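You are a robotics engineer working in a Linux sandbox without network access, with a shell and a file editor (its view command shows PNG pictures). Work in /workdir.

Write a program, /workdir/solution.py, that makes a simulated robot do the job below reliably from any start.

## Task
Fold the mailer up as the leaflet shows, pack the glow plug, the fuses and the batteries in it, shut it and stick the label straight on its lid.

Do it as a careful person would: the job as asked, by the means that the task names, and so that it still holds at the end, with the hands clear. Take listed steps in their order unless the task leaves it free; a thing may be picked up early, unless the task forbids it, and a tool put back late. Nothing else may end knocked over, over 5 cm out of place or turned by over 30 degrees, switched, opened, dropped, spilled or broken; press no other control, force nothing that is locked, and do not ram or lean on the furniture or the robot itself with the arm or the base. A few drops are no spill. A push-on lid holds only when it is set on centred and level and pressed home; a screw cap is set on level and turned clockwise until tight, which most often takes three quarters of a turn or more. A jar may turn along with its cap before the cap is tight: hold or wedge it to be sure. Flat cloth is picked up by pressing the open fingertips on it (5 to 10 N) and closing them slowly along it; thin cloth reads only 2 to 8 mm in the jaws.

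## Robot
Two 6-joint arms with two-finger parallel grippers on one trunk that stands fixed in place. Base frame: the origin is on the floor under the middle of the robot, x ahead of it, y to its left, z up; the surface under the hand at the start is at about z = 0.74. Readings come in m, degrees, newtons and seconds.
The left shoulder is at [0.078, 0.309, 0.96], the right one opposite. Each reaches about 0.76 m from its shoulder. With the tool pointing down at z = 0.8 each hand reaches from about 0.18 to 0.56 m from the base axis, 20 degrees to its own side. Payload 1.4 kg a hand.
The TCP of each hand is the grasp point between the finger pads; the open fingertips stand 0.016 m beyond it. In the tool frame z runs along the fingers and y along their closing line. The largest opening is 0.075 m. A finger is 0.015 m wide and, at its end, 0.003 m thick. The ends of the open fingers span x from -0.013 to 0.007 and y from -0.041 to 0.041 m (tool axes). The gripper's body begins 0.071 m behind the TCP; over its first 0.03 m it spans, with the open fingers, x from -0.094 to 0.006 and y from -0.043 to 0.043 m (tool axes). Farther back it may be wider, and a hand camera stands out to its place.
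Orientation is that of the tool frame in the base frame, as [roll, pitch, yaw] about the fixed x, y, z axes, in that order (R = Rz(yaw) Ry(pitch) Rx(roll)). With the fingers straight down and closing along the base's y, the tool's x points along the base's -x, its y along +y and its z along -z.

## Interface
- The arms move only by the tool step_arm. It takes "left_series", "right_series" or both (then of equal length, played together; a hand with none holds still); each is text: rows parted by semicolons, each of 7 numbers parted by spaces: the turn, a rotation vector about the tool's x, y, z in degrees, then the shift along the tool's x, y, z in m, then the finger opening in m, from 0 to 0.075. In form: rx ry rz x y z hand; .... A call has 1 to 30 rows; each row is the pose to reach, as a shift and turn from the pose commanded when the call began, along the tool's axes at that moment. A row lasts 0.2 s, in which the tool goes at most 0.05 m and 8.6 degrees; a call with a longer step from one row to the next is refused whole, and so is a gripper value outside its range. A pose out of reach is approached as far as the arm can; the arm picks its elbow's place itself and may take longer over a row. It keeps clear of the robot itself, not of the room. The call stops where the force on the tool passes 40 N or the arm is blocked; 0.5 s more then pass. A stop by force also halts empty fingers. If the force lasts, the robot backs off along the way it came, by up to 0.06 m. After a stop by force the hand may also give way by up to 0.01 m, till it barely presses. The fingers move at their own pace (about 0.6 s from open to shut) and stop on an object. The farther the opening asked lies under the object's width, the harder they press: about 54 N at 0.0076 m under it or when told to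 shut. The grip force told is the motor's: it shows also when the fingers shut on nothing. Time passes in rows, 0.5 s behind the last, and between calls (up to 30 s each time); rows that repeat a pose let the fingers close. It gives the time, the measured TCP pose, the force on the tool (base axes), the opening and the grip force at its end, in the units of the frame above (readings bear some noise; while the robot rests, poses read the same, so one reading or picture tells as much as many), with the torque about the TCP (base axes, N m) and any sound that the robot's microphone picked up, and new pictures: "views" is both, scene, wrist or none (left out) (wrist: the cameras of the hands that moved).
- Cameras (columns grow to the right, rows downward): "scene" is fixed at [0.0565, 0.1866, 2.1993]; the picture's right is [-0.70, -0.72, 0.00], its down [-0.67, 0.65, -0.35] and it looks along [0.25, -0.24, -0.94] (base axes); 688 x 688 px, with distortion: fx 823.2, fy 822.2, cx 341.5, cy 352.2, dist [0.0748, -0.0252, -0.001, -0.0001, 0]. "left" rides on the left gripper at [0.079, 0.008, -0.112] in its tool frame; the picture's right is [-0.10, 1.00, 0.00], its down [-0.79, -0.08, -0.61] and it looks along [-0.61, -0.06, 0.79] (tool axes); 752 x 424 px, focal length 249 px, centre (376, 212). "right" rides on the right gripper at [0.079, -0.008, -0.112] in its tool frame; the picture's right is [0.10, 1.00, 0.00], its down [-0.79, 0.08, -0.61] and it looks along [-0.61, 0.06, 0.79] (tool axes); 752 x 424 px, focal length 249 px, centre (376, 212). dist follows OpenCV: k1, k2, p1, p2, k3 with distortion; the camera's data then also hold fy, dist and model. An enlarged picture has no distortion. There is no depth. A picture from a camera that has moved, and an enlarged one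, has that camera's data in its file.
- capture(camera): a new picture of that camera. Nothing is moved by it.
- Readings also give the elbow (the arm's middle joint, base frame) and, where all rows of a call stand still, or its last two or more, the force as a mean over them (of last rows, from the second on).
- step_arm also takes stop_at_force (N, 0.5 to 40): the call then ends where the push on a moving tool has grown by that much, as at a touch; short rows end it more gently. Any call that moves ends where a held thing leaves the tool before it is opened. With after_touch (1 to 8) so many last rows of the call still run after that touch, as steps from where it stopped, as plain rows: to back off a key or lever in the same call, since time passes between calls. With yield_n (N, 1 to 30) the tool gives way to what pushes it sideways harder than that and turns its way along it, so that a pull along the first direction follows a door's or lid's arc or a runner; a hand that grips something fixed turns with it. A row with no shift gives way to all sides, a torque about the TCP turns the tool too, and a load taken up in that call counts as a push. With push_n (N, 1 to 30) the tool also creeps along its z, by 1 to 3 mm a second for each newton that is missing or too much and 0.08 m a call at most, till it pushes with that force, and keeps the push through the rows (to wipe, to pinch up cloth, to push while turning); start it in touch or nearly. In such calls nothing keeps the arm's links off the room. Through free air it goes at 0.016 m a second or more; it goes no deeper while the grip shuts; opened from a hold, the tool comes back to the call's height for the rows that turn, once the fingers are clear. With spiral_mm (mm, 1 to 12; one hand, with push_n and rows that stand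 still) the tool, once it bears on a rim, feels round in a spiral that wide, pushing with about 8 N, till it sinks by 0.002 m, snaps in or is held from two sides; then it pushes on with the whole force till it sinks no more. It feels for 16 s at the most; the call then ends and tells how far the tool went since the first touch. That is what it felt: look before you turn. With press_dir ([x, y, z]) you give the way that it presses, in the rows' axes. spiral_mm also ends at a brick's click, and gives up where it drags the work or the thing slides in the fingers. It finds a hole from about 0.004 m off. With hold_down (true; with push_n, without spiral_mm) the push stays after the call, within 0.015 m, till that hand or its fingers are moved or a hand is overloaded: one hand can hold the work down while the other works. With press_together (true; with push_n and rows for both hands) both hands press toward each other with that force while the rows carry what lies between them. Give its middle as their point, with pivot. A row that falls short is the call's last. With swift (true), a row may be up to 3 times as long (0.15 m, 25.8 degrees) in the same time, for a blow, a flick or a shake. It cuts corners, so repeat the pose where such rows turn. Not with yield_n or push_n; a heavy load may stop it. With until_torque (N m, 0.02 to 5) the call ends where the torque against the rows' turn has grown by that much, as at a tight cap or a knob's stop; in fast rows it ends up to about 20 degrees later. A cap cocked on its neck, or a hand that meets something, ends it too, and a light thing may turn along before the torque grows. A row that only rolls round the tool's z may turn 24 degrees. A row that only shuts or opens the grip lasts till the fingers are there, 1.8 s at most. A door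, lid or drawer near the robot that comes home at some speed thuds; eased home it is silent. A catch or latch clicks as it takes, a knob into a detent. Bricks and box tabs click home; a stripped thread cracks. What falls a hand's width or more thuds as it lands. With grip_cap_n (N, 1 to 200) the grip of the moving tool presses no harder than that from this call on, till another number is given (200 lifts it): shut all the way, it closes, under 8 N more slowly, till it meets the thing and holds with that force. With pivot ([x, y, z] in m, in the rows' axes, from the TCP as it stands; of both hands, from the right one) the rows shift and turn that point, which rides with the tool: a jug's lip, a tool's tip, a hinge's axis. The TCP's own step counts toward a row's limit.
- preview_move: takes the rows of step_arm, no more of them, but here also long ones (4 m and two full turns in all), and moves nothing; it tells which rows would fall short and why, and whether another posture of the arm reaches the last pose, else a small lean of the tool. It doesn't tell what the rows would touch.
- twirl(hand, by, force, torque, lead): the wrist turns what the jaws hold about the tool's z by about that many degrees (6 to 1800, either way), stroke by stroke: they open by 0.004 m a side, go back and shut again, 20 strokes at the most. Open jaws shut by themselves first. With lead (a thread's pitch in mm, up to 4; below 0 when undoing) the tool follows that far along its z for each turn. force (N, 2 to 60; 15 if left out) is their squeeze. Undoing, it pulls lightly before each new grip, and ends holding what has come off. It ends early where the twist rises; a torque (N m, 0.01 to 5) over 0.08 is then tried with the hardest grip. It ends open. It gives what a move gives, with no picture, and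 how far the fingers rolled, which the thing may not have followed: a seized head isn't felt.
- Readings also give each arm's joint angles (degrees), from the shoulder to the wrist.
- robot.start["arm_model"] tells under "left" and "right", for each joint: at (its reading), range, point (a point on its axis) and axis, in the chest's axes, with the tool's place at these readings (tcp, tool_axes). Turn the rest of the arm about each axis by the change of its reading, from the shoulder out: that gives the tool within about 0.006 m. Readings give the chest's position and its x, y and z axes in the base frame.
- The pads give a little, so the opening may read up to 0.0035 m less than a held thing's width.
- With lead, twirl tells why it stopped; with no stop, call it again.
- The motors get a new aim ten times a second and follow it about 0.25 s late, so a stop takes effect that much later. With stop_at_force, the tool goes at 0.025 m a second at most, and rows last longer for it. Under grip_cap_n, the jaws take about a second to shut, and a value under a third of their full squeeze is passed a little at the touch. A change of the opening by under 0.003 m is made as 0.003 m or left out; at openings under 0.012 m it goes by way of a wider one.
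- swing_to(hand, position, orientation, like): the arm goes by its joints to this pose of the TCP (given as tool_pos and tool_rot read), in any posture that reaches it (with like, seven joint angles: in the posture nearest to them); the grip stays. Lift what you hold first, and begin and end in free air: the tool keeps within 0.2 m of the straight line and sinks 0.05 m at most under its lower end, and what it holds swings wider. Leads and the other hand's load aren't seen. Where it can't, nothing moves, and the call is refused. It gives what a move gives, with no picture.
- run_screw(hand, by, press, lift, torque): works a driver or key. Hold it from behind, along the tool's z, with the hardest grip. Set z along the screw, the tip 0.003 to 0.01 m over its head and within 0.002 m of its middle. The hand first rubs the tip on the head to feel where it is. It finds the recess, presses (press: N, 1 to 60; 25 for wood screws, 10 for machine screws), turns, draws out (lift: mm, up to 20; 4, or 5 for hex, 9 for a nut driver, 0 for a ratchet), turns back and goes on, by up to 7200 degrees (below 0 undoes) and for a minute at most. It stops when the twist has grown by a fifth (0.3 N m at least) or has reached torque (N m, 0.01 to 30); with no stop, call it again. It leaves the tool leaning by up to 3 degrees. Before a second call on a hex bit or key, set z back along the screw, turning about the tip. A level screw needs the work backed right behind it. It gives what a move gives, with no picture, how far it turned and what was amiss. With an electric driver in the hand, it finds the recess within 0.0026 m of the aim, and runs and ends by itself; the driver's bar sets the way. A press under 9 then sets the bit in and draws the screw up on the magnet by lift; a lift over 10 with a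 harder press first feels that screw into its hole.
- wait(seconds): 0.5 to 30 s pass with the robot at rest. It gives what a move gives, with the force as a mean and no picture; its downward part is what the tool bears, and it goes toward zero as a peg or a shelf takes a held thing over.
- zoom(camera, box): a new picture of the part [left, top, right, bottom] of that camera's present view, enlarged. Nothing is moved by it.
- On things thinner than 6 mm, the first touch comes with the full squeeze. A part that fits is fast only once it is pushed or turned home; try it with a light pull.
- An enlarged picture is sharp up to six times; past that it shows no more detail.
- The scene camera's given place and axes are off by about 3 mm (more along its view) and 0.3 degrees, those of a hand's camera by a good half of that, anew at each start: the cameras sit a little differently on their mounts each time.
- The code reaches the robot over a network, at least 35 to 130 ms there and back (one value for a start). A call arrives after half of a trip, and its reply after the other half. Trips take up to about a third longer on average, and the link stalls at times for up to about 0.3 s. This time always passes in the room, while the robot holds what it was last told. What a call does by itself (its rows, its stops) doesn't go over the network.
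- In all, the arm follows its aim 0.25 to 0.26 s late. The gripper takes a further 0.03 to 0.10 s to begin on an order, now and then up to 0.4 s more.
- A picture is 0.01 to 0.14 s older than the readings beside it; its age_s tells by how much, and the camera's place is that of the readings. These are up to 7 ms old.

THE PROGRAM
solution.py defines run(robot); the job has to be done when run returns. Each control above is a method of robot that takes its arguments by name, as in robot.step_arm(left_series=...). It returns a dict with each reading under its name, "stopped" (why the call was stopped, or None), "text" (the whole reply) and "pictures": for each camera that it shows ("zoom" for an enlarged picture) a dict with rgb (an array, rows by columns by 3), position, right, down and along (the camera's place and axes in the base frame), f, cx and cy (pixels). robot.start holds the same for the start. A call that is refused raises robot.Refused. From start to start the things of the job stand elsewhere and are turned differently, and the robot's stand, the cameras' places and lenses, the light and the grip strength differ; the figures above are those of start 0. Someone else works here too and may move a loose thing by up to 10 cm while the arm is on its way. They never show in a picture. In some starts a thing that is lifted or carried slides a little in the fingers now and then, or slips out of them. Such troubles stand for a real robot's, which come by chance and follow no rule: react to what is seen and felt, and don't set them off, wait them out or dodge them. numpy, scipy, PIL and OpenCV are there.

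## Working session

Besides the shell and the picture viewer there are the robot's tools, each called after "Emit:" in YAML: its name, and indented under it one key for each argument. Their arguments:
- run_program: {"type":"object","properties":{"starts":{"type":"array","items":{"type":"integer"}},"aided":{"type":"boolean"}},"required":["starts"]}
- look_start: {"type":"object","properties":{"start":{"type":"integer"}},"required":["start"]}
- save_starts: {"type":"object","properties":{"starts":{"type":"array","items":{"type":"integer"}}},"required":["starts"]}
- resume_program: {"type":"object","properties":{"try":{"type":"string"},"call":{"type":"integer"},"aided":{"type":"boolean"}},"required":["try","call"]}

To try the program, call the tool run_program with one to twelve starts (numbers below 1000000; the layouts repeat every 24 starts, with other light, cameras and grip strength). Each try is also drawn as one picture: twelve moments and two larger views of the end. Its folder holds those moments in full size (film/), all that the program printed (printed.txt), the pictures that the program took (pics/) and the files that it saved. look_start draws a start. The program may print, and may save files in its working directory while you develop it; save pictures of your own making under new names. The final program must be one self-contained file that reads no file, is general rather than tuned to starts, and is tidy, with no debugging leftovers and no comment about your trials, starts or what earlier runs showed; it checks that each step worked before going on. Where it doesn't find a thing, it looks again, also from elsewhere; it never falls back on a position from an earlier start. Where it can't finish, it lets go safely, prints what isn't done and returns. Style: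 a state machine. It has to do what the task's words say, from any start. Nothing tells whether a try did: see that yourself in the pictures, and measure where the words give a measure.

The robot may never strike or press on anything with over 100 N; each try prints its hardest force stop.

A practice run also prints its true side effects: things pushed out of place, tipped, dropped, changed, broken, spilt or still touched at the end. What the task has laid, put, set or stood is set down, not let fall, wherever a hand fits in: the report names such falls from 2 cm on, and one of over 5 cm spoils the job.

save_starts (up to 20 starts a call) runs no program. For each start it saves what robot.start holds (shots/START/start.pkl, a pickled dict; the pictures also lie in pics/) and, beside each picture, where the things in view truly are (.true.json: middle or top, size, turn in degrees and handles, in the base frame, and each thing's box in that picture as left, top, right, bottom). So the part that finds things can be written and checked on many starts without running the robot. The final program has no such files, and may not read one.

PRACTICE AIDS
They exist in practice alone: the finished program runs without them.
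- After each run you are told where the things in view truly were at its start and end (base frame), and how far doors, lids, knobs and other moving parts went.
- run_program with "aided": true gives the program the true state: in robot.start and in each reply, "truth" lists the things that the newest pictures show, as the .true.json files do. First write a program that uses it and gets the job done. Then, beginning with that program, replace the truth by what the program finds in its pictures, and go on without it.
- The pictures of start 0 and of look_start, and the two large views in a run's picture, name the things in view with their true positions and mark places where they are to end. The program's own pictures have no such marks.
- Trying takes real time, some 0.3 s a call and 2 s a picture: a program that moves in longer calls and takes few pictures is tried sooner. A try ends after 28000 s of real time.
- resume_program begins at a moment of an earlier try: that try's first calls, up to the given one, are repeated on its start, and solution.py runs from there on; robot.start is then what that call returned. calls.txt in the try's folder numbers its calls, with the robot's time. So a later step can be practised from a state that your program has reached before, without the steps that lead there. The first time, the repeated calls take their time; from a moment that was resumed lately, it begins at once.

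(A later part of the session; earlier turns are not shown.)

```bash
cd /workdir; wc -l src/*; cat src/00_geom.py src/10_arm.py
```

```text
   122 src/00_geom.py
   303 src/10_arm.py
    99 src/20_model.py
   322 src/30_vision.py
   131 src/35_things.py
   388 src/38_moves.py
   589 src/40_skills.py
   246 src/45_goods.py
   151 src/50_plan.py
   332 src/60_job.py
  2683 total
"""Folds a roll-end mailer, packs three cartons in it, shuts it and labels it.

Lengths are in millimetres, angles in degrees and forces in newtons; heights count from the table top.
The mailer's frame has its origin under the middle of the base, +y towards the lid and +x to the right.
A hand's pose is that of the middle of its fingertips, with the tool's axes.
"""
import re
from collections import Counter
from itertools import product, takewhile

import cv2
import numpy as np
from scipy.ndimage import map_coordinates
from scipy.spatial import cKDTree
from scipy.spatial.transform import Rotation

TABLE_Z = 740.0
UP = np.array([0.0, 0.0, 1.0])
HANDS = ('left', 'right')


class Trouble(Exception):
    """A step did not go as it should."""


# ---------------------------------------------------------------- geometry

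def sin(a):
    return np.sin(np.radians(a))


def cos(a):
    return np.cos(np.radians(a))


def wrap(a, period=360):
    return (a + period / 2) % period - period / 2


def unit(v):
    return np.asarray(v, float) / np.linalg.norm(v)


def heading(a):
    return np.array([cos(a), sin(a), 0.0])


def bearing(v):
    return np.degrees(np.arctan2(v[1], v[0]))


def turn(v):
    """Rotation matrix of a rotation vector."""
    return cv2.Rodrigues(np.radians(np.asarray(v, float)))[0]


def turn_of(R):
    return np.degrees(Rotation.from_matrix(R).as_rotvec())


def pose(p=(0, 0, 0), R=None):
    T = np.eye(4)
    T[:3, 3] = p
    if R is not None:
        T[:3, :3] = R
    return T


def flat_pose(x, y, yaw):
    return pose([x, y, 0], turn(UP * yaw))


def inv(T):
    return pose(-T[:3, :3].T @ T[:3, 3], T[:3, :3].T)


def apply(T, X):
    return np.asarray(X, float) @ T[:3, :3].T + T[:3, 3]


def shifted(T, v):
    return pose(T[:3, 3] + v, T[:3, :3])


def blend(A, B, t):
    return pose(A[:3, 3] + (B[:3, 3] - A[:3, 3]) * t, A[:3, :3] @ turn(turn_of(A[:3, :3].T @ B[:3, :3]) * t))


def gap(A, B):
    """Distance and angle between two poses."""
    return np.linalg.norm(A[:3, 3] - B[:3, 3]), np.linalg.norm(turn_of(A[:3, :3].T @ B[:3, :3]))


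def rigid(axes):
    u, _, v = np.linalg.svd(np.array(axes, float).T)
    return u @ v


def attitude(camera, *leans):
    """Fingers down and the camera at a bearing; then the hand's top leans, by (bearing, angle) in turn."""
    R = np.column_stack([heading(camera), heading(camera - 90), -UP])
    for towards, angle in leans:
        R = turn(heading(towards + 90) * angle) @ R
    return R


def rectangle(x0, x1, y0, y1):
    return np.array([(x0, y0), (x1, y0), (x1, y1), (x0, y1)], float)


def outside(outline, X):
    """How far points lie outside a convex, anticlockwise outline (negative: inside)."""
    edge = np.roll(outline, -1, 0) - outline
    normal = np.c_[edge[:, 1], -edge[:, 0]] / np.linalg.norm(edge, axis=1)[:, None]
    return (X[..., :2] @ normal.T - (outline * normal).sum(1)).max(-1)


def slope(f, x, h=0.05):
    """Jacobian by differences."""
    y = f(x)
    return np.array([(f(x + h * e) - y) / h for e in np.eye(len(x))]).T


# ---------------------------------------------------------------- arms

JOINTS = [0, 1, 3, 4, 5, 6]
TIP = pose([1, 0, 16])                                            # the fingertips, seen from the TCP
SERVO_GIVE = np.degrees(1 / np.array([80, 80, 80, 13, 13, 10.0]))   # degrees per N m
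GEAR_GIVE = np.array([0.08, 0.065, 0.065, 0.2, 0.2, 0.2])         # the part that the readings miss
FRICTION = np.array([0.45, 1.1, 0.85, 0.65, 0.65, 0.65])          # how far a joint trails its command
SAG = np.array([0, -0.14, -0.03, 0, 0, 0])
NO_FORCE = np.zeros(3)
OPEN = 75


def finger_points(opening=0.0):
    """Points on the two fingers, in the hand's frame."""
    points = []
    for z in np.arange(0, -72, -1.5):
        back = np.interp(z, [-71, -51, 0], [-96, -56, -6])
        thick = np.interp(z, [-76, -26, -16, 0], [25, 8, 6, 3])
        points += [(x, s * (opening / 2 + t), z) for x in np.linspace(back, 6, 5) for t in (0, thick) for s in (1, -1)]
    return np.array(points)


def hand_parts(opening):
    """Points on each of the convex parts that the gripper is made of."""
    fingers = [finger_points(opening)[side::2] for side in (0, 1)]
    return [BODY_POINTS * [1, 0.8, 1]] + [part for finger in fingers for part in (finger[:160], finger[150:])]


SHUT_FINGERS = finger_points()
BODY_POINTS = np.array([(x, y, z) for x in np.linspace(-95, 5, 8) for y in np.linspace(-46, 46, 7) for z in (-87, -106)])
HAND_POINTS = np.vstack([
    SHUT_FINGERS[::7], BODY_POINTS,
    [(30 * cos(a) - 45, 30 * sin(a), -z) for a in range(0, 360, 45) for z in range(120, 241, 20)],         # motor
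    [(x, y, z) for x in range(0, 101, 20) for y in (-22, 0, 22) for z in (-124, -150)]])                   # camera
UPPER_POINTS = HAND_POINTS[HAND_POINTS[:, 2] < -30]
WRIST = np.array([-45, 0, -185])
WRIST_POINTS = np.array([(x, 32 * cos(a), 32 * sin(a)) for a in range(0, 360, 30) for x in (40, 56, 72, 88)])


def standing(R, x, y, z=0.0, opening=0.0):
    """The pose in which the lowest point of the fingers is at height z."""
    return pose([x, y, z - (finger_points(opening)[:20] @ R[2]).min()], R)


class Arm:
    """Kinematics of one arm, what it was last told, and where it truly is."""

    def __init__(self, name, start):
        model = start['arm_model'][name]
        chest = np.array(start['chest position']) * 1000 - UP * TABLE_Z
        self.name = name
        self.side = 1 if name == 'left' else -1
        self.zero = np.array(model['at'])[JOINTS]
        self.low, self.high = np.array(model['range'])[JOINTS].T
        self.low[2] = max(self.low[2], 22)      # the robot never quite stretches its elbow
        self.points = np.array(model['point'])[JOINTS] * 1000 + chest
        self.axes = np.array([unit(a) for a in np.array(model['axis'])[JOINTS]])
        self.end = pose(np.array(model['tcp']) * 1000 + chest, rigid(model['tool_axes'])) @ TIP
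        self.offset = np.zeros(6)       # true joint angles less their readings
        self.trim = np.zeros(6)         # added to the command to take out what is left of the friction
        self.sense = np.zeros(6)        # the way each joint last moved
        self.force = NO_FORCE
        self.shape = HAND_POINTS        # with those of what it carries
        self.read(start)
        self.opening = min(self.width, OPEN)
        self.resign()

    def read(self, reply):
        R = Rotation.from_euler('xyz', reply[self.name + '_tool_rot'], degrees=True).as_matrix()
        self.reading = pose(np.array(reply[self.name + '_tool_pos']) * 1000 - UP * TABLE_Z, R) @ TIP
        self.angles = self.solve(self.reading, np.array(reply[self.name + '_joint angles'])[JOINTS])[0]
        self.width = reply[self.name + '_gripper_width'] * 1000
        self.felt = np.array(reply[self.name + '_contact_force'])

    def resign(self):
        """After a stop of either arm, the robot holds the pose that it reads."""
        self.command, self.force, self.trim = self.reading, NO_FORCE, np.zeros(6)
        self.slack = 0.0        # by how much the command is in doubt, after a stop or rows that fell short
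        self.aim = self.angles + self.offset

    def forward(self, q, jacobian=False):
        T, points, axes = np.eye(4), [], []
        for point, axis, angle in zip(self.points, self.axes, q - self.zero):
            points.append(apply(T, point))
            axes.append(T[:3, :3] @ axis)
            R = turn(axis * angle)
            T = T @ pose(point - R @ point, R)
        T = T @ self.end
        if not jacobian:
            return T
        return T, np.vstack([np.radians(np.cross(axes, T[:3, 3] - points).T), np.transpose(axes)])

    def solve(self, T, q, lever=3.0):
        """Joint angles for a pose, from a guess, and by how much they miss it. A degree counts as lever millimetres."""
        def step_with(J):
            return J.T @ np.linalg.solve(J @ J.T + 0.03 * np.eye(6), error)

        weight = np.repeat([1, lever], 3)
        for _ in range(40):
            F, J = self.forward(q, True)
            error = np.r_[T[:3, 3] - F[:3, 3], turn_of(T[:3, :3] @ F[:3, :3].T)] * weight
            if np.abs(error).max() < 0.02:
                break
            step = step_with(J * weight[:, None])
            stuck = np.where(step < 0, q <= self.low, q >= self.high)
            if stuck.any():
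                step = step_with(J * np.outer(weight, ~stuck))
            last, q = q, np.clip(q + step * min(1, 25 / (np.abs(step).max() + 1e-9)), self.low, self.high)
            if np.abs(q - last).max() < 0.01:
                break
        return q, np.linalg.norm(error)

    def posture(self, T):
        """Joint angles for a pose anywhere, or None if it is out of reach."""
        swing = bearing(T[:3, 3] - self.points[0])
        roll = wrap(swing + 180 - bearing(T[:3, 0]))
        q, miss = self.solve(T, np.array([-self.side * swing, 45, 75, 50, 90, -self.side * np.clip(roll, -110, 110)]))
        return q if miss < 1 and (q > self.low + 2).all() and (q < self.high - 2).all() else None

    def body(self, T, shape=None):
        """Points on the hand in a pose, and on the motor that stands out from its wrist, away from the shoulder."""
        wrist = apply(T, WRIST)
        across = heading(bearing(wrist - self.points[0]) + 90)
        out = unit(np.cross(T[:3, 2], across))
        motor = wrist + WRIST_POINTS @ [out, across, np.cross(out, across)]
        return np.vstack([apply(T, self.shape if shape is None else shape), motor])

    def torques(self, q, force):
        return np.degrees(self.forward(q, True)[1][:3].T @ force) / 1000

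    def true_pose(self, offset=None):
        offset = self.offset if offset is None else offset
        return self.forward(self.angles + offset - GEAR_GIVE * self.torques(self.angles, self.force))

    def order(self, q, force):
        """The pose to command so that the joints come to q while the fingertips push with this force."""
        self.sense = np.clip(self.sense + (q - self.aim) / 0.05, -1, 1)
        self.trim = self.trim * np.exp(-np.abs(q - self.aim).max() / 20)
        self.aim, self.force = q, force
        lead = FRICTION * self.sense + SAG + self.trim + (SERVO_GIVE + GEAR_GIVE) * self.torques(q, force)
        return self.forward(np.clip(q - self.offset + lead, self.low, self.high))


class Path:
    """Rows of one hand: joint angles, the force to push with and the opening."""

    def __init__(self, arm):
        self.arm, self.rows = arm, []
        self.q, self.force, self.opening = arm.aim, arm.force, arm.opening

    @property
    def pose(self):
        return self.arm.forward(self.q)

    def add(self, q, force):
        self.q, self.force = q, force
        self.rows.append((q, force, self.opening))

    def to(self, T, force=NO_FORCE, step=30, rows=1, within=12):
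        """In a straight line. At the end of its reach the hand leans rather than fall short."""
        A, before = self.pose, self.force
        distance, angle = gap(A, T)
        n = int(max(rows, np.ceil(distance / step), np.ceil(angle / 7)))
        for t in np.arange(1, n + 1) / n:
            q, miss = self.arm.solve(blend(A, T, t), self.q, 0.8)
            if miss > within:
                raise Trouble('the %s hand cannot reach its place' % self.arm.name)
            self.add(q, before + (force - before) * t)
        return self

    def by(self, v, **options):
        return self.to(shifted(self.pose, v), **options)

    def swing(self, T):
        """By the joints, through free air."""
        start, goal = self.q, self.arm.posture(T)
        if goal is None:
            raise Trouble('the %s hand cannot reach its place' % self.arm.name)
        distance, angle = gap(self.pose, T)
        n = int(max(1, np.ceil(distance / 38), np.ceil(angle / 7), np.ceil(np.abs(goal - start).max() / 9)))
        for t in np.arange(1, n + 1) / n:
            self.add(start + (goal - start) * t, NO_FORCE)
        return self

    def grip(self, opening):
        self.opening = min(opening, OPEN)
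        return self

    def dwell(self, rows=1):
        for _ in range(rows):
            self.add(self.q, self.force)
        return self


class Rig:
    """The robot: plays paths and takes pictures."""

    def __init__(self, robot):
        self.robot = robot
        self.arms = {name: Arm(name, robot.start) for name in HANDS}
        self.clicks = 0
        self.resting = True

    def take(self, reply):
        for arm in self.arms.values():
            if arm.name + '_tool_pos' in reply:
                arm.read(reply)
        self.clicks += str(reply.get('heard')).count('click')
        return reply

    def play(self, *paths, loaded=False, **options):
        """Plays the paths together. Raises Trouble if the robot stops on the way or, when loaded, loses its load."""
        n, self.resting = max(len(p.rows) for p in paths), False
        arms = [p.dwell(n - len(p.rows)).arm for p in paths]
        rows = [[(p.arm.order(*p.rows[i][:2]), p.rows[i][2]) for p in paths] for i in range(n)]
        while rows:
            rows = self.short_steps(arms, rows)
            series = {arm.name + '_series': '; '.join(self.row_text(arm, *row[k]) for row in rows[:30])
                      for k, arm in enumerate(arms)}
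            reply = self.take(self.robot.step_arm(**series, **options))
            ends = [self.reached(arm, reply) for arm in arms]
            stopped, played = reply['stopped'], min(len(rows), *[row for row, _ in ends])
            for arm, (T, opening), (_, short) in zip(arms, rows[played - 1], ends):
                arm.command = blend(T, arm.reading, short / max(short, gap(T, arm.reading)[0], 1))
                arm.opening, arm.slack = opening, arm.slack + short
            if stopped and 'left the tool' in stopped and not loaded:
                played = min(int(re.search(r'\d+', stopped).group()), len(rows) - 1)
                for arm in arms:
                    arm.command, arm.slack = arm.reading, arm.slack + 1
            elif stopped:
                for arm in self.arms.values():
                    arm.resign()
                    arm.slack = 1.0
                raise Trouble(stopped)
            rows = rows[played:]
            if rows and played < 30 and max(arm.slack for arm in arms) > 25:
                raise Trouble('a hand cannot follow its way')

    @staticmethod
    def reached(arm, reply):
        """The row at which a call has ended if an arm fell short there, and by how much it did."""
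        for key, note in reply.items():
            if 'out of reach' in key and not any(name in key for name in HANDS if name != arm.name):
                short = re.search(r'short by ([\d.]+) m', note)
                return int(re.search(r'\d+', note).group()), 1 + 1000 * float(short.group(1)) if short else 10
        return 30, 0

    @staticmethod
    def short_steps(arms, rows):
        """The same rows, with more between those that lie too far apart."""
        steps, last = [], [arm.command for arm in arms]
        for row in rows:
            parts = max(int(max(d / 44, a / 8)) + 1 for d, a in map(gap, last, [T for T, _ in row]))
            for t in np.arange(1, parts + 1) / parts:
                steps.append([(blend(A, B, t), opening) for A, (B, opening) in zip(last, row)])
            last = [T for T, _ in row]
        return steps

    @staticmethod
    def row_text(arm, T, opening):
        D = TIP @ inv(arm.command) @ T @ inv(TIP)
        return ' '.join('%.5f' % v for v in np.r_[turn_of(D[:3, :3]), D[:3, 3] / 1000, opening / 1000])

    def swing_to(self, arm, q):
        """Moves an arm to joint angles by the robot's own means, after which its command is known."""
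        tool = arm.forward(q) @ inv(TIP)
        self.take(self.robot.swing_to(
            hand=arm.name, position=((tool[:3, 3] + UP * TABLE_Z) / 1000).tolist(),
            orientation=Rotation.from_matrix(tool[:3, :3]).as_euler('xyz', degrees=True).tolist(), like=np.insert(q, 2, 0).tolist()))
        self.resting = False
        self.rest()
        arm.resign()
        arm.command = tool @ TIP

    def settle(self, arm, T, within=1.5, tries=3):
        """Brings a free hand that is near a pose onto it."""
        for _ in range(tries):
            self.rest()
            if gap(arm.true_pose(), T)[0] <= within:
                break
            goal = arm.solve(T, arm.aim)[0]
            lag = arm.aim - (arm.angles + arm.offset)
            arm.trim = np.clip(arm.trim + 0.8 * lag, -1.5, 1.5)
            path = Path(arm)
            path.add(goal, NO_FORCE)
            self.play(path)

    def wait(self, seconds):
        self.take(self.robot.wait(seconds=seconds))

    def rest(self):
        """Waits until the arms have come to rest."""
        for _ in range(4):
            if not self.resting:
                before = np.array([arm.angles for arm in self.arms.values()])
                self.wait(0.5)
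                self.resting = abs(before - [arm.angles for arm in self.arms.values()]).max() < 1.2

    def picture(self, camera):
        self.rest()
        return Picture(self.take(self.robot.capture(camera=camera))['pictures'][camera], camera, self.arms.get(camera))
```

```bash
cd /workdir; cat src/50_plan.py src/60_job.py
```

```text
# ---------------------------------------------------------------- room to work in

CLOSING_PLACE = flat_pose(424, -5, -90)
AMPLE, ENOUGH = 24, 11              # the margin that a move is planned with, and that it is still made with


def legs(*stops):
    """Poses, close together, that lead from each stop to the next."""
    poses = [stops[0]]
    for A, B in zip(stops, stops[1:]):
        distance, angle = gap(A, B)
        poses += [blend(A, B, t) for t in np.linspace(0, 1, int(np.ceil(max(distance / 22, angle / 6) - 0.05)) + 1)[1:]]
    return poses


def card_points(angles, poses):
    """Points on the edges of the mailer in each of these poses."""
    X = edge_places(angles, slice(None, None, 4), np.zeros(len(EDGE_PANEL[::4])))[0]
    return np.array([apply(M, X) for M in poses])


class Planner(Packer):
    """Finds the places at which the mailer can be worked on, and the ways to get it there and the cartons out of the way."""

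    def __init__(self, robot):
        super().__init__(robot)
        self.side = 1           # where the lid lies while the front and the back wall are raised
        self.sites = {}         # by the name of a move: the mailer's place for it, and the points that it sweeps
        self.stretch = None     # how far the elbows were thought to stretch when these places were chosen

    def swept(self, M, keys, angles):
        return np.vstack([self.hand[sign].body(M @ T) for sign, T in keys] + [card_points(angles, [M])[0]])

    def margin(self, M, keys, angles=None):
        """How well hands reach these poses with the mailer at M, and keep off the shelf and the feeder."""
        margins = []
        for sign, T in keys:
            arm = self.hand[sign]
            q = arm.posture(M @ T)
            if q is None:
                return -100
            margins.append(3 * np.minimum(q - arm.low, arm.high - q).min())
        X = self.swept(M, keys, angles or self.angles)
        return min(*margins, shelf_distance(X), self.label.distance(X).min())

    def site(self, moves, places, start):
        """The place at which the most of these moves can be made in a row, and their number."""
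        def merit(M):
            margins = []
            for move in moves:
                margins.append(self.margin(M, move.keys, move.bend.rest))
                if margins[-1] < AMPLE:
                    break
            good = [margin for margin in margins if margin >= AMPLE]
            distance, angle = gap(start, M)
            return len(good), min(good + [45] if good else margins) - distance / 12 - angle

        (count, _), M = max(((merit(M), M) for M in places), key=lambda entry: entry[0])
        return M, max(count, 1)

    def plan(self):
        """Chooses the mailer's places for all moves up to the rolled sides."""
        M, self.stretch = self.mailer.M, (self.left.low[2], self.right.low[2])
        self.near, self.far = min(self.near, M[0, 3] - 30), max(self.far, card_points(self.angles, [M])[..., 0].max() + 5)
        options = []
        for side in (1, -1):
            moves, angles = rehearse(self.angles, lambda angles: wall_move(angles, side, self.front_enough))
            places = [flat_pose(405, y, 90 - 90 * side) for y in range(-80, 161, 20)]
            first, count = self.site(moves, places, M) if moves else (M, 0)
            options.append(((count, -gap(M, first)[1]), side, moves, places))
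        _, self.side, moves, places = max(options, key=lambda option: option[0])
        stages = [(moves, places), (rehearse(angles, lambda angles: ear_move(angles) or side_move(angles))[0],
                                    [flat_pose(x, y, -90) for x in (400, 420) for y in range(40, 201, 20)])]
        for moves, places in stages:
            while moves:
                goal, count = self.site(moves, places, M)
                way = card_points(moves[0].bend.rest, self.course(M, goal, moves[0].bend.rest)).reshape(-1, 3)
                for move in moves[:count]:
                    X = np.vstack([way, self.swept(goal, move.keys, move.bend.rest)])
                    self.sites[move.name], way = (goal, X[X[:, 2] < 50]), way[:0]
                LOG('site', goal[:2, 3], bearing(goal[:3, 0]), [(short(move.bend.crease), move.goal, int(self.margin(goal, move.keys, move.bend.rest))) for move in moves[:count]])
                M, moves = goal, moves[count:]

    def course(self, M, goal, angles):
        """The mailer's poses on its way to a goal. Without a handle it slides or turns, and turns only where there is room."""
        def about(pivot):
            return [T @ inv(MIDDLE) for T in legs(start, pose(pivot, start[:3, :3]), pose(pivot, end[:3, :3]), end)]

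        if has_handle(angles):
            return legs(M, goal)
        start, end = M @ MIDDLE, goal @ MIDDLE
        distance, angle = gap(M, goal)
        if angle < (12 if distance > 25 else 4):
            return legs(M, shifted(M, (goal - M)[:3, 3]))
        pivots = [T[:3, 3] for T in (start, end) if 380 < T[0, 3] < 475 and -60 < T[1, 3] < 170]
        options = []
        for pivot in pivots + [(x, y, 0) for x in (390, 415, 440, 465) for y in range(-40, 161, 25)]:
            poses = about(pivot)
            X = card_points(angles, poses)
            lack = (np.maximum(0, 28 - self.label.distance(X).min(1)) + np.maximum(0, X[..., 0].max(1) - self.far)
                    + np.maximum(0, 160 - X[..., 0].min(1)))
            slides = [np.linalg.norm(T[:3, 3] - pivot) > 14 for T in (start, end)]
            options.append((len(poses) + 12 * sum(slides) + lack.sum() / 2, poses if slides[0] else about(start[:3, 3])))
        return min(options, key=lambda option: option[0])[1]

    def in_the_way(self, X):
        return [carton for carton in self.cartons if not carton.packed and carton.T is not None and carton.distance(X).min() < 24]

    def way_out(self, carton, zone, later):
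        """What it costs to drag a carton out of a zone, and better out of a later one too; and the fingers' poses for it."""
        card = card_points(self.angles, [self.mailer.M])[0]
        others = np.vstack([other.rim() for other in self.cartons if other is not carton and other.T is not None] + [UP * 1000])
        least = [min(limit, carton.distance(X).min() - 1) for X, limit in ((card, 6), (others, 12))]
        options = []
        for x in range(int(np.clip(carton.T[0, 3], 310, 365)), 580, 22):
            for y in range(170, 525, 22):
                way = legs(carton.T, pose([x, y, carton.height], carton.T[:3, :3]))
                near = [np.array([carton.distance(X, T).min() for T in way]) for X in (card, others)]
                if len(way) > 1 and near[0].min() >= max(least[0], 0.5):
                    lacks = [(38 - carton.distance(X, way[-1]).min()) * weight for X, weight in ((zone, 30), (later, 5), (others, 10))]
                    options.append((22 * len(way) + np.maximum(lacks, 0).sum() + 300 * (near[1].min() < least[1]), way))
        for cost, way in sorted(options, key=lambda option: option[0])[:40]:
            if self.carton_grasp(carton, way[-1]) is not None:
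                poses = self.dragging(carton, way)
                if poses:
                    return cost, poses
        return np.inf, None

    def label_plan(self):
        """The way of holding the label, and the mailer's place, that leave the most room for peeling and laying it."""
        M, options = self.mailer.M, []
        places = [M] + [pose([425, y, 0], M[:3, :3]) for y in (0, -45, -90, -130)]
        for style in [(camera, lean, tilt) for tilt in (45, 33) for camera in (180, 0) for lean in (0, 20, -20, 40)]:
            poses = [self.label.T @ T for T in peeling(style)]
            postures = [self.right.posture(T) for T in poses]
            if any(q is None for q in postures):
                continue
            reach = min(3 * np.minimum(postures - self.right.low, self.right.high - postures).min(),
                        shelf_distance(np.vstack([self.right.body(T) for T in poses])))
            keys = [(1, T) for T in laying(style)[::3] + [shifted(laying(style)[0], UP * 45), BESIDE_LABEL]]
            keys += [(-1, T) for T in (on_label(10, 40), on_label(10, -38), shifted(on_label(10, 40), UP * 60))]
            hands = apart(self.left.body(M @ on_label(8, 34)), self.right.body(M @ laying(style)[-1]))
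            for place in places:
                merit = min(reach, self.margin(place, keys), hands - 25, 30) - gap(M, place)[0] / 25 - abs(style[1]) / 10 - (45 - style[2]) / 3
                options.append((merit, style, place))
        if not options:
            raise Trouble('the label is out of reach')
        LOG('label plan', max(options, key=lambda option: option[0])[:2])
        return max(options, key=lambda option: option[0])[1:]


# ---------------------------------------------------------------- the job

class GiveUp(Exception):
    """A step has failed too often."""


class Job(Planner):
    """The state machine. Each state does one thing and names the next state; take_stock goes by what has been seen."""

    def __init__(self, robot):
        super().__init__(robot)
        self.attempts = Counter()
        self.wanted = None          # the course on which the mailer is to be moved
        self.corrections = 0        # how many short moves of the mailer have been made in a row
        self.blocking = None        # the cartons to be moved, and the zone that they are to leave
        self.inspected = False
        self.style = None           # how the label is held
        self.label_state = 'on the feeder'

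    def run(self):
        state = 'survey'
        try:
            while state != 'done':
                state = self.step(state)
        except GiveUp as reason:
            print('Stopped:', reason)
            self.leave()
        for _, work in self.undone():
            print('Not done:', work)

    def step(self, state):
        try:
            return getattr(self, state)()
        except (Trouble, self.rig.robot.Refused) as trouble:
            LOG('TROUBLE', state, trouble)
            self.attempt('trouble in ' + state, 8, str(trouble))
            return 'recover'

    def attempt(self, name, limit, reason='it does not succeed'):
        """Counts an attempt at something, and tells how many went before."""
        self.attempts[name] += 1
        if self.attempts[name] > limit:
            raise GiveUp('%s: %s' % (name, reason))
        return self.attempts[name] - 1

    def undone(self):
        """The states whose work is not done, in their order, each with its work."""
        angles, shut = self.angles, self.angles['lid'] > 80
        steps = [('raise_walls', 'raising the front and the back wall', wall_move(angles, self.side, self.front_enough)),
                 ('fold_ears', 'folding the ears in', ear_move(angles)),
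                 ('seat_tabs', 'pressing the tabs home', self.unseated()),
                 ('roll_sides', 'rolling the side walls in', side_move(angles)),
                 ('pack', 'packing the goods', not all(carton.packed for carton in self.cartons)),
                 ('fold_wings', 'folding the wings of the lid', not shut and wing_move(angles, self.wings_enough)),
                 ('fold_flap', 'folding the tuck flap', not shut and angles['flap'] < 42),
                 ('shut_lid', 'shutting the lid', not shut),
                 ('peel_label', 'peeling the label off', self.label_state == 'on the feeder'),
                 ('lay_label', 'laying the label on the lid', self.label_state in ('on the feeder', 'in the hand')),
                 ('smooth_label', 'sticking the label down straight', self.label_state != 'stuck')]
        return [(state, work) for state, work, pending in steps if pending]

    def unseated(self):
        return [sign for sign in SIDES if rolled(self.angles, sign) and self.tabs[sign] < 2]

    def take_stock(self):
        return (self.undone() + [('finish', '')])[0][0]

    # -------- getting ready

    def survey(self):
        pictures = {name: Picture(data, name, self.rig.arms.get(name)) for name, data in self.rig.robot.start['pictures'].items()}
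        self.mailer.place(450, 0, 0)
        self.mailer.place(*self.mailer.search(pictures['scene'], (450, 0, 0), 200, 180), 6, 3)
        self.mailer.observe(pictures['scene'])
        self.mailer.observe(pictures['left'], pictures['right'])
        for thing in self.things:
            self.spot(thing, pictures['scene'])
        for arm in self.hand.values():
            self.rig.swing_to(arm, arm.posture(pose([330, 250 * arm.side, 170], attitude(150 * arm.side))))
        self.look()
        return 'lay_plan'

    def lay_plan(self):
        missing = [thing for thing in self.things if thing.T is None]
        if missing:
            self.find(*missing)
            self.park(self.left, self.right)
        self.plan()
        return 'take_stock'

    def head_for(self, goal, X=None):
        """The state that brings the mailer nearer to a goal, or clears the way there and the points X of cartons."""
        self.wanted = self.course(self.mailer.M, goal, self.angles)
        zone = card_points(self.angles, self.wanted).reshape(-1, 3)
        return self.clear(zone if X is None else np.vstack([zone, X])) or 'move_mailer'

    def clear(self, zone):
        """The state that clears a zone of cartons, or None if there are none in it."""
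        self.blocking = self.in_the_way(zone), zone
        return 'move_carton' if self.blocking[0] else None

    def move_carton(self):
        self.attempt('moving the cartons', 24)
        cartons, zone = self.blocking
        later = np.vstack([zone] + [X for name, (_, X) in self.sites.items() if name not in self.attempts and not self.inspected])
        ways = [(*self.way_out(carton, zone, later), carton) for carton in cartons]
        _, poses, carton = min(ways, key=lambda way: way[0])
        if poses is None:
            raise Trouble('the %s cannot be moved' % carton.name)
        LOG('drag', carton.name, poses[0][:2, 3], poses[-1][:2, 3], [round(way[0]) for way in ways if way[1]])
        if self.right.true_pose()[1, 3] > -150:
            self.park(self.right)
        self.drag(carton, poses)
        return 'take_stock'

    def move_mailer(self):
        self.attempt('moving the mailer', 20)
        LOG('move', self.wanted[0][:2, 3], bearing(self.wanted[0][:3, 0]), '->', self.wanted[-1][:2, 3], bearing(self.wanted[-1][:3, 0]))
        course = self.wanted
        self.corrections = self.corrections + 1 if len(course) < 4 else 0
        turns = [gap(A, B)[1] > 0.1 for A, B in zip(course, course[1:])]
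        leg = course[:(turns + [not turns[0]]).index(not turns[0]) + 1]
        if has_handle(self.angles):
            self.steer(course)
        elif turns[0]:
            self.swivel(leg)
        else:
            self.slide(leg)
        return 'take_stock'

    def lies_at(self, goal, distance, angle):
        """Whether the mailer lies within these bounds of a goal. They widen with each small correction that falls short."""
        return (gap(self.mailer.M, goal) < np.array([distance, angle]) * (1 + self.corrections / 4)).all()

    def make_room(self, move):
        """The state that makes room for a move, or None if it can be made where the mailer lies."""
        if move.name not in self.sites or self.stretch != (self.left.low[2], self.right.low[2]):
            return 'lay_plan'
        M, goal = self.mailer.M, self.sites[move.name][0]
        needed = 0 if self.lies_at(goal, 12, 5) else ENOUGH
        if self.lies_at(goal, 6, 4) or self.lies_at(goal, np.inf, 13) and self.margin(M, move.keys) > needed:
            return self.clear(self.swept(M, move.keys, self.angles))
        return self.head_for(goal, self.swept(goal, move.keys, self.angles))

    def make_ready_to_close(self):
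        """The state that brings the mailer to where it is packed and shut, or None if it is there."""
        return None if self.lies_at(CLOSING_PLACE, 20, 7) else self.head_for(CLOSING_PLACE)

    # -------- folding

    def make(self, move):
        if state := self.make_room(move):
            return state
        self.attempt(move.name, 5)
        if isinstance(move.bend, Roll):
            self.roll(move)
        elif isinstance(move.bend, Prise):
            self.prise(move)
        else:
            self.fold(move)
        return self.check(move)

    def check(self, move):
        """Takes a second look at a crease that does not clearly show the angle that a move was to leave it at."""
        crease = move.bend.crease
        if abs(self.angles[crease] - move.bend.outcome(move.goal)[crease]) > 14 or self.mailer.doubt[crease] > 5:
            self.review(crease)
        return 'take_stock'

    def raise_walls(self):
        move = wall_move(self.angles, self.side, self.front_enough)
        if move.bend.crease == 'front' and self.attempts[move.name] > 2:
            self.front_enough = 55
        return self.make(move)

    def fold_ears(self):
        self.front_enough = 45      # handling the mailer lets the wall sag
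        return self.make(ear_move(self.angles))

    def roll_sides(self):
        return self.make(side_move(self.angles))

    def seat_tabs(self):
        """Tabs that have not been heard to click are pressed home. If they stay silent throughout, they were home."""
        sign = self.unseated()[0]
        before = self.attempt('the tabs on the ' + SIDES[sign], 9)
        if before == 3:
            self.relock(self.hand[sign], sign)
        else:
            self.seat(self.hand[sign], sign, (0, -26, 22)[before % 3])
        if before >= 6 and rolled(self.angles, sign):
            self.count_tabs(sign, 2)
        return 'take_stock'

    # -------- packing

    def pack(self):
        if self.load:
            return 'set_carton_in'
        if state := self.make_ready_to_close():
            return state
        loose = [carton for carton in self.cartons if not carton.packed]
        if not self.inspected or any(carton.T is None for carton in loose):
            self.park(self.left)
            self.go((self.right, self.at(shifted(on_wall(1), [60, -10, 90]))))
            self.find(*loose)
            self.inspected = True
        next_ones = loose[:1] if loose[0].in_front else loose
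        for carton in next_ones:
            G = self.carton_grasp(carton, carton.T)
            if G is not None:
                self.attempt('picking up the ' + carton.name, 8)
                self.pick(carton, G)
                return 'pack'
        self.blocking = next_ones, card_points(self.angles, [self.mailer.M])[0]
        return 'move_carton'

    def set_carton_in(self):
        self.set_in()
        return 'check_packing'

    def check_packing(self):
        T = self.inspect()
        alone = not any(carton.packed for carton in self.cartons[1:])
        if T is not None and self.cartons[0].packed and alone and T[1, 3] > -24 and self.attempt('making room inside', 9) < 3:
            self.nudge(T)
            return 'check_packing'
        for carton in self.cartons:
            carton.T = None if carton.packed else carton.T
        return 'take_stock'

    # -------- shutting and labelling

    def fold_wings(self):
        if state := self.make_ready_to_close():
            return state
        move = wing_move(self.angles, self.wings_enough)
        if self.attempt(move.name, 7) % 2:
            self.wings_enough -= 3
        self.fold(move)
        return self.check(move)

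    def fold_flap(self):
        if state := self.make_ready_to_close():
            return state
        self.attempt('folding the flap', 4)
        self.review('flap')
        self.crease_flap(self.right, self.left, 1)
        return 'take_stock'

    def shut_lid(self):
        self.attempt('shutting the lid', 4)
        self.tuck(self.right, 1)
        return 'take_stock'

    def peel_label(self):
        self.style, place = self.label_plan()
        if not self.lies_at(place, 20, 5):
            return self.head_for(place)
        self.attempt('peeling the label', 6)
        self.park(self.left)
        if self.peel(self.style):
            self.label_state = 'in the hand'
        return 'take_stock'

    def lay_label(self):
        self.attempt('laying the label', 3)
        self.lay(self.style)
        self.label_state = 'on the lid'
        return 'take_stock'

    def smooth_label(self):
        self.attempt('smoothing the label', 2, 'it is not seen to lie straight on the lid')
        self.smooth()
        T = self.label_on_lid()
        if T is not None and abs(wrap(bearing(T[:3, 0]), 180)) < 10:
            self.label_state = 'stuck'
        return 'take_stock'

    def finish(self):
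        self.park(self.left, self.right)
        self.look()
        return 'take_stock' if self.undone() else 'done'

    # -------- when something has gone wrong

    def let_go(self, arm):
        """A hand that carries nothing eases off, opens if it grips the card, and backs away along its fingers."""
        path = Path(arm).to(arm.true_pose(), rows=2, within=np.inf)
        if arm.width > 1:
            path.grip(max(arm.opening, arm.width + 20)).dwell(3)
        back = np.clip(230 - path.pose[2, 3], 0, 85)
        self.rig.play(path.by(back * (UP / 4 - path.pose[:3, 2]), within=np.inf), grip_cap_n=200)
        self.rig.play(self.up(arm, 110))

    def recover(self):
        """Gets the hands clear and looks at everything afresh."""
        if self.load and self.left.width < 5:
            self.load, self.left.shape = None, HAND_POINTS
        busy = [self.left] * bool(self.load) + [self.right] * (self.label_state == 'in the hand')
        for arm in self.hand.values():
            if arm not in busy:
                self.let_go(arm)
        self.mailer.disturb(10, 4)
        self.review(*[name for name in WALLS + ('lid', 'flap') if self.angles['back'] > 8])
        if not self.sites:
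            return 'lay_plan'
        if self.load:
            return 'take_stock'
        if self.inspected and not all(carton.packed for carton in self.cartons):
            self.inspected = False
            return 'check_packing'
        self.find(*[carton for carton in self.cartons if not carton.packed])
        return 'take_stock'

    def leave(self):
        """Sets down what is held, and takes the hands away."""
        try:
            if self.load:
                self.go((self.left, shifted(self.load[1], UP * 30)))
                self.unload(self.load[1])
            for arm in self.hand.values():
                self.let_go(arm)
            self.park(self.left, self.right)
        except (Trouble, self.rig.robot.Refused) as trouble:
            print('The hands are not clear:', trouble)


def run(robot):
    Job(robot).run()
```

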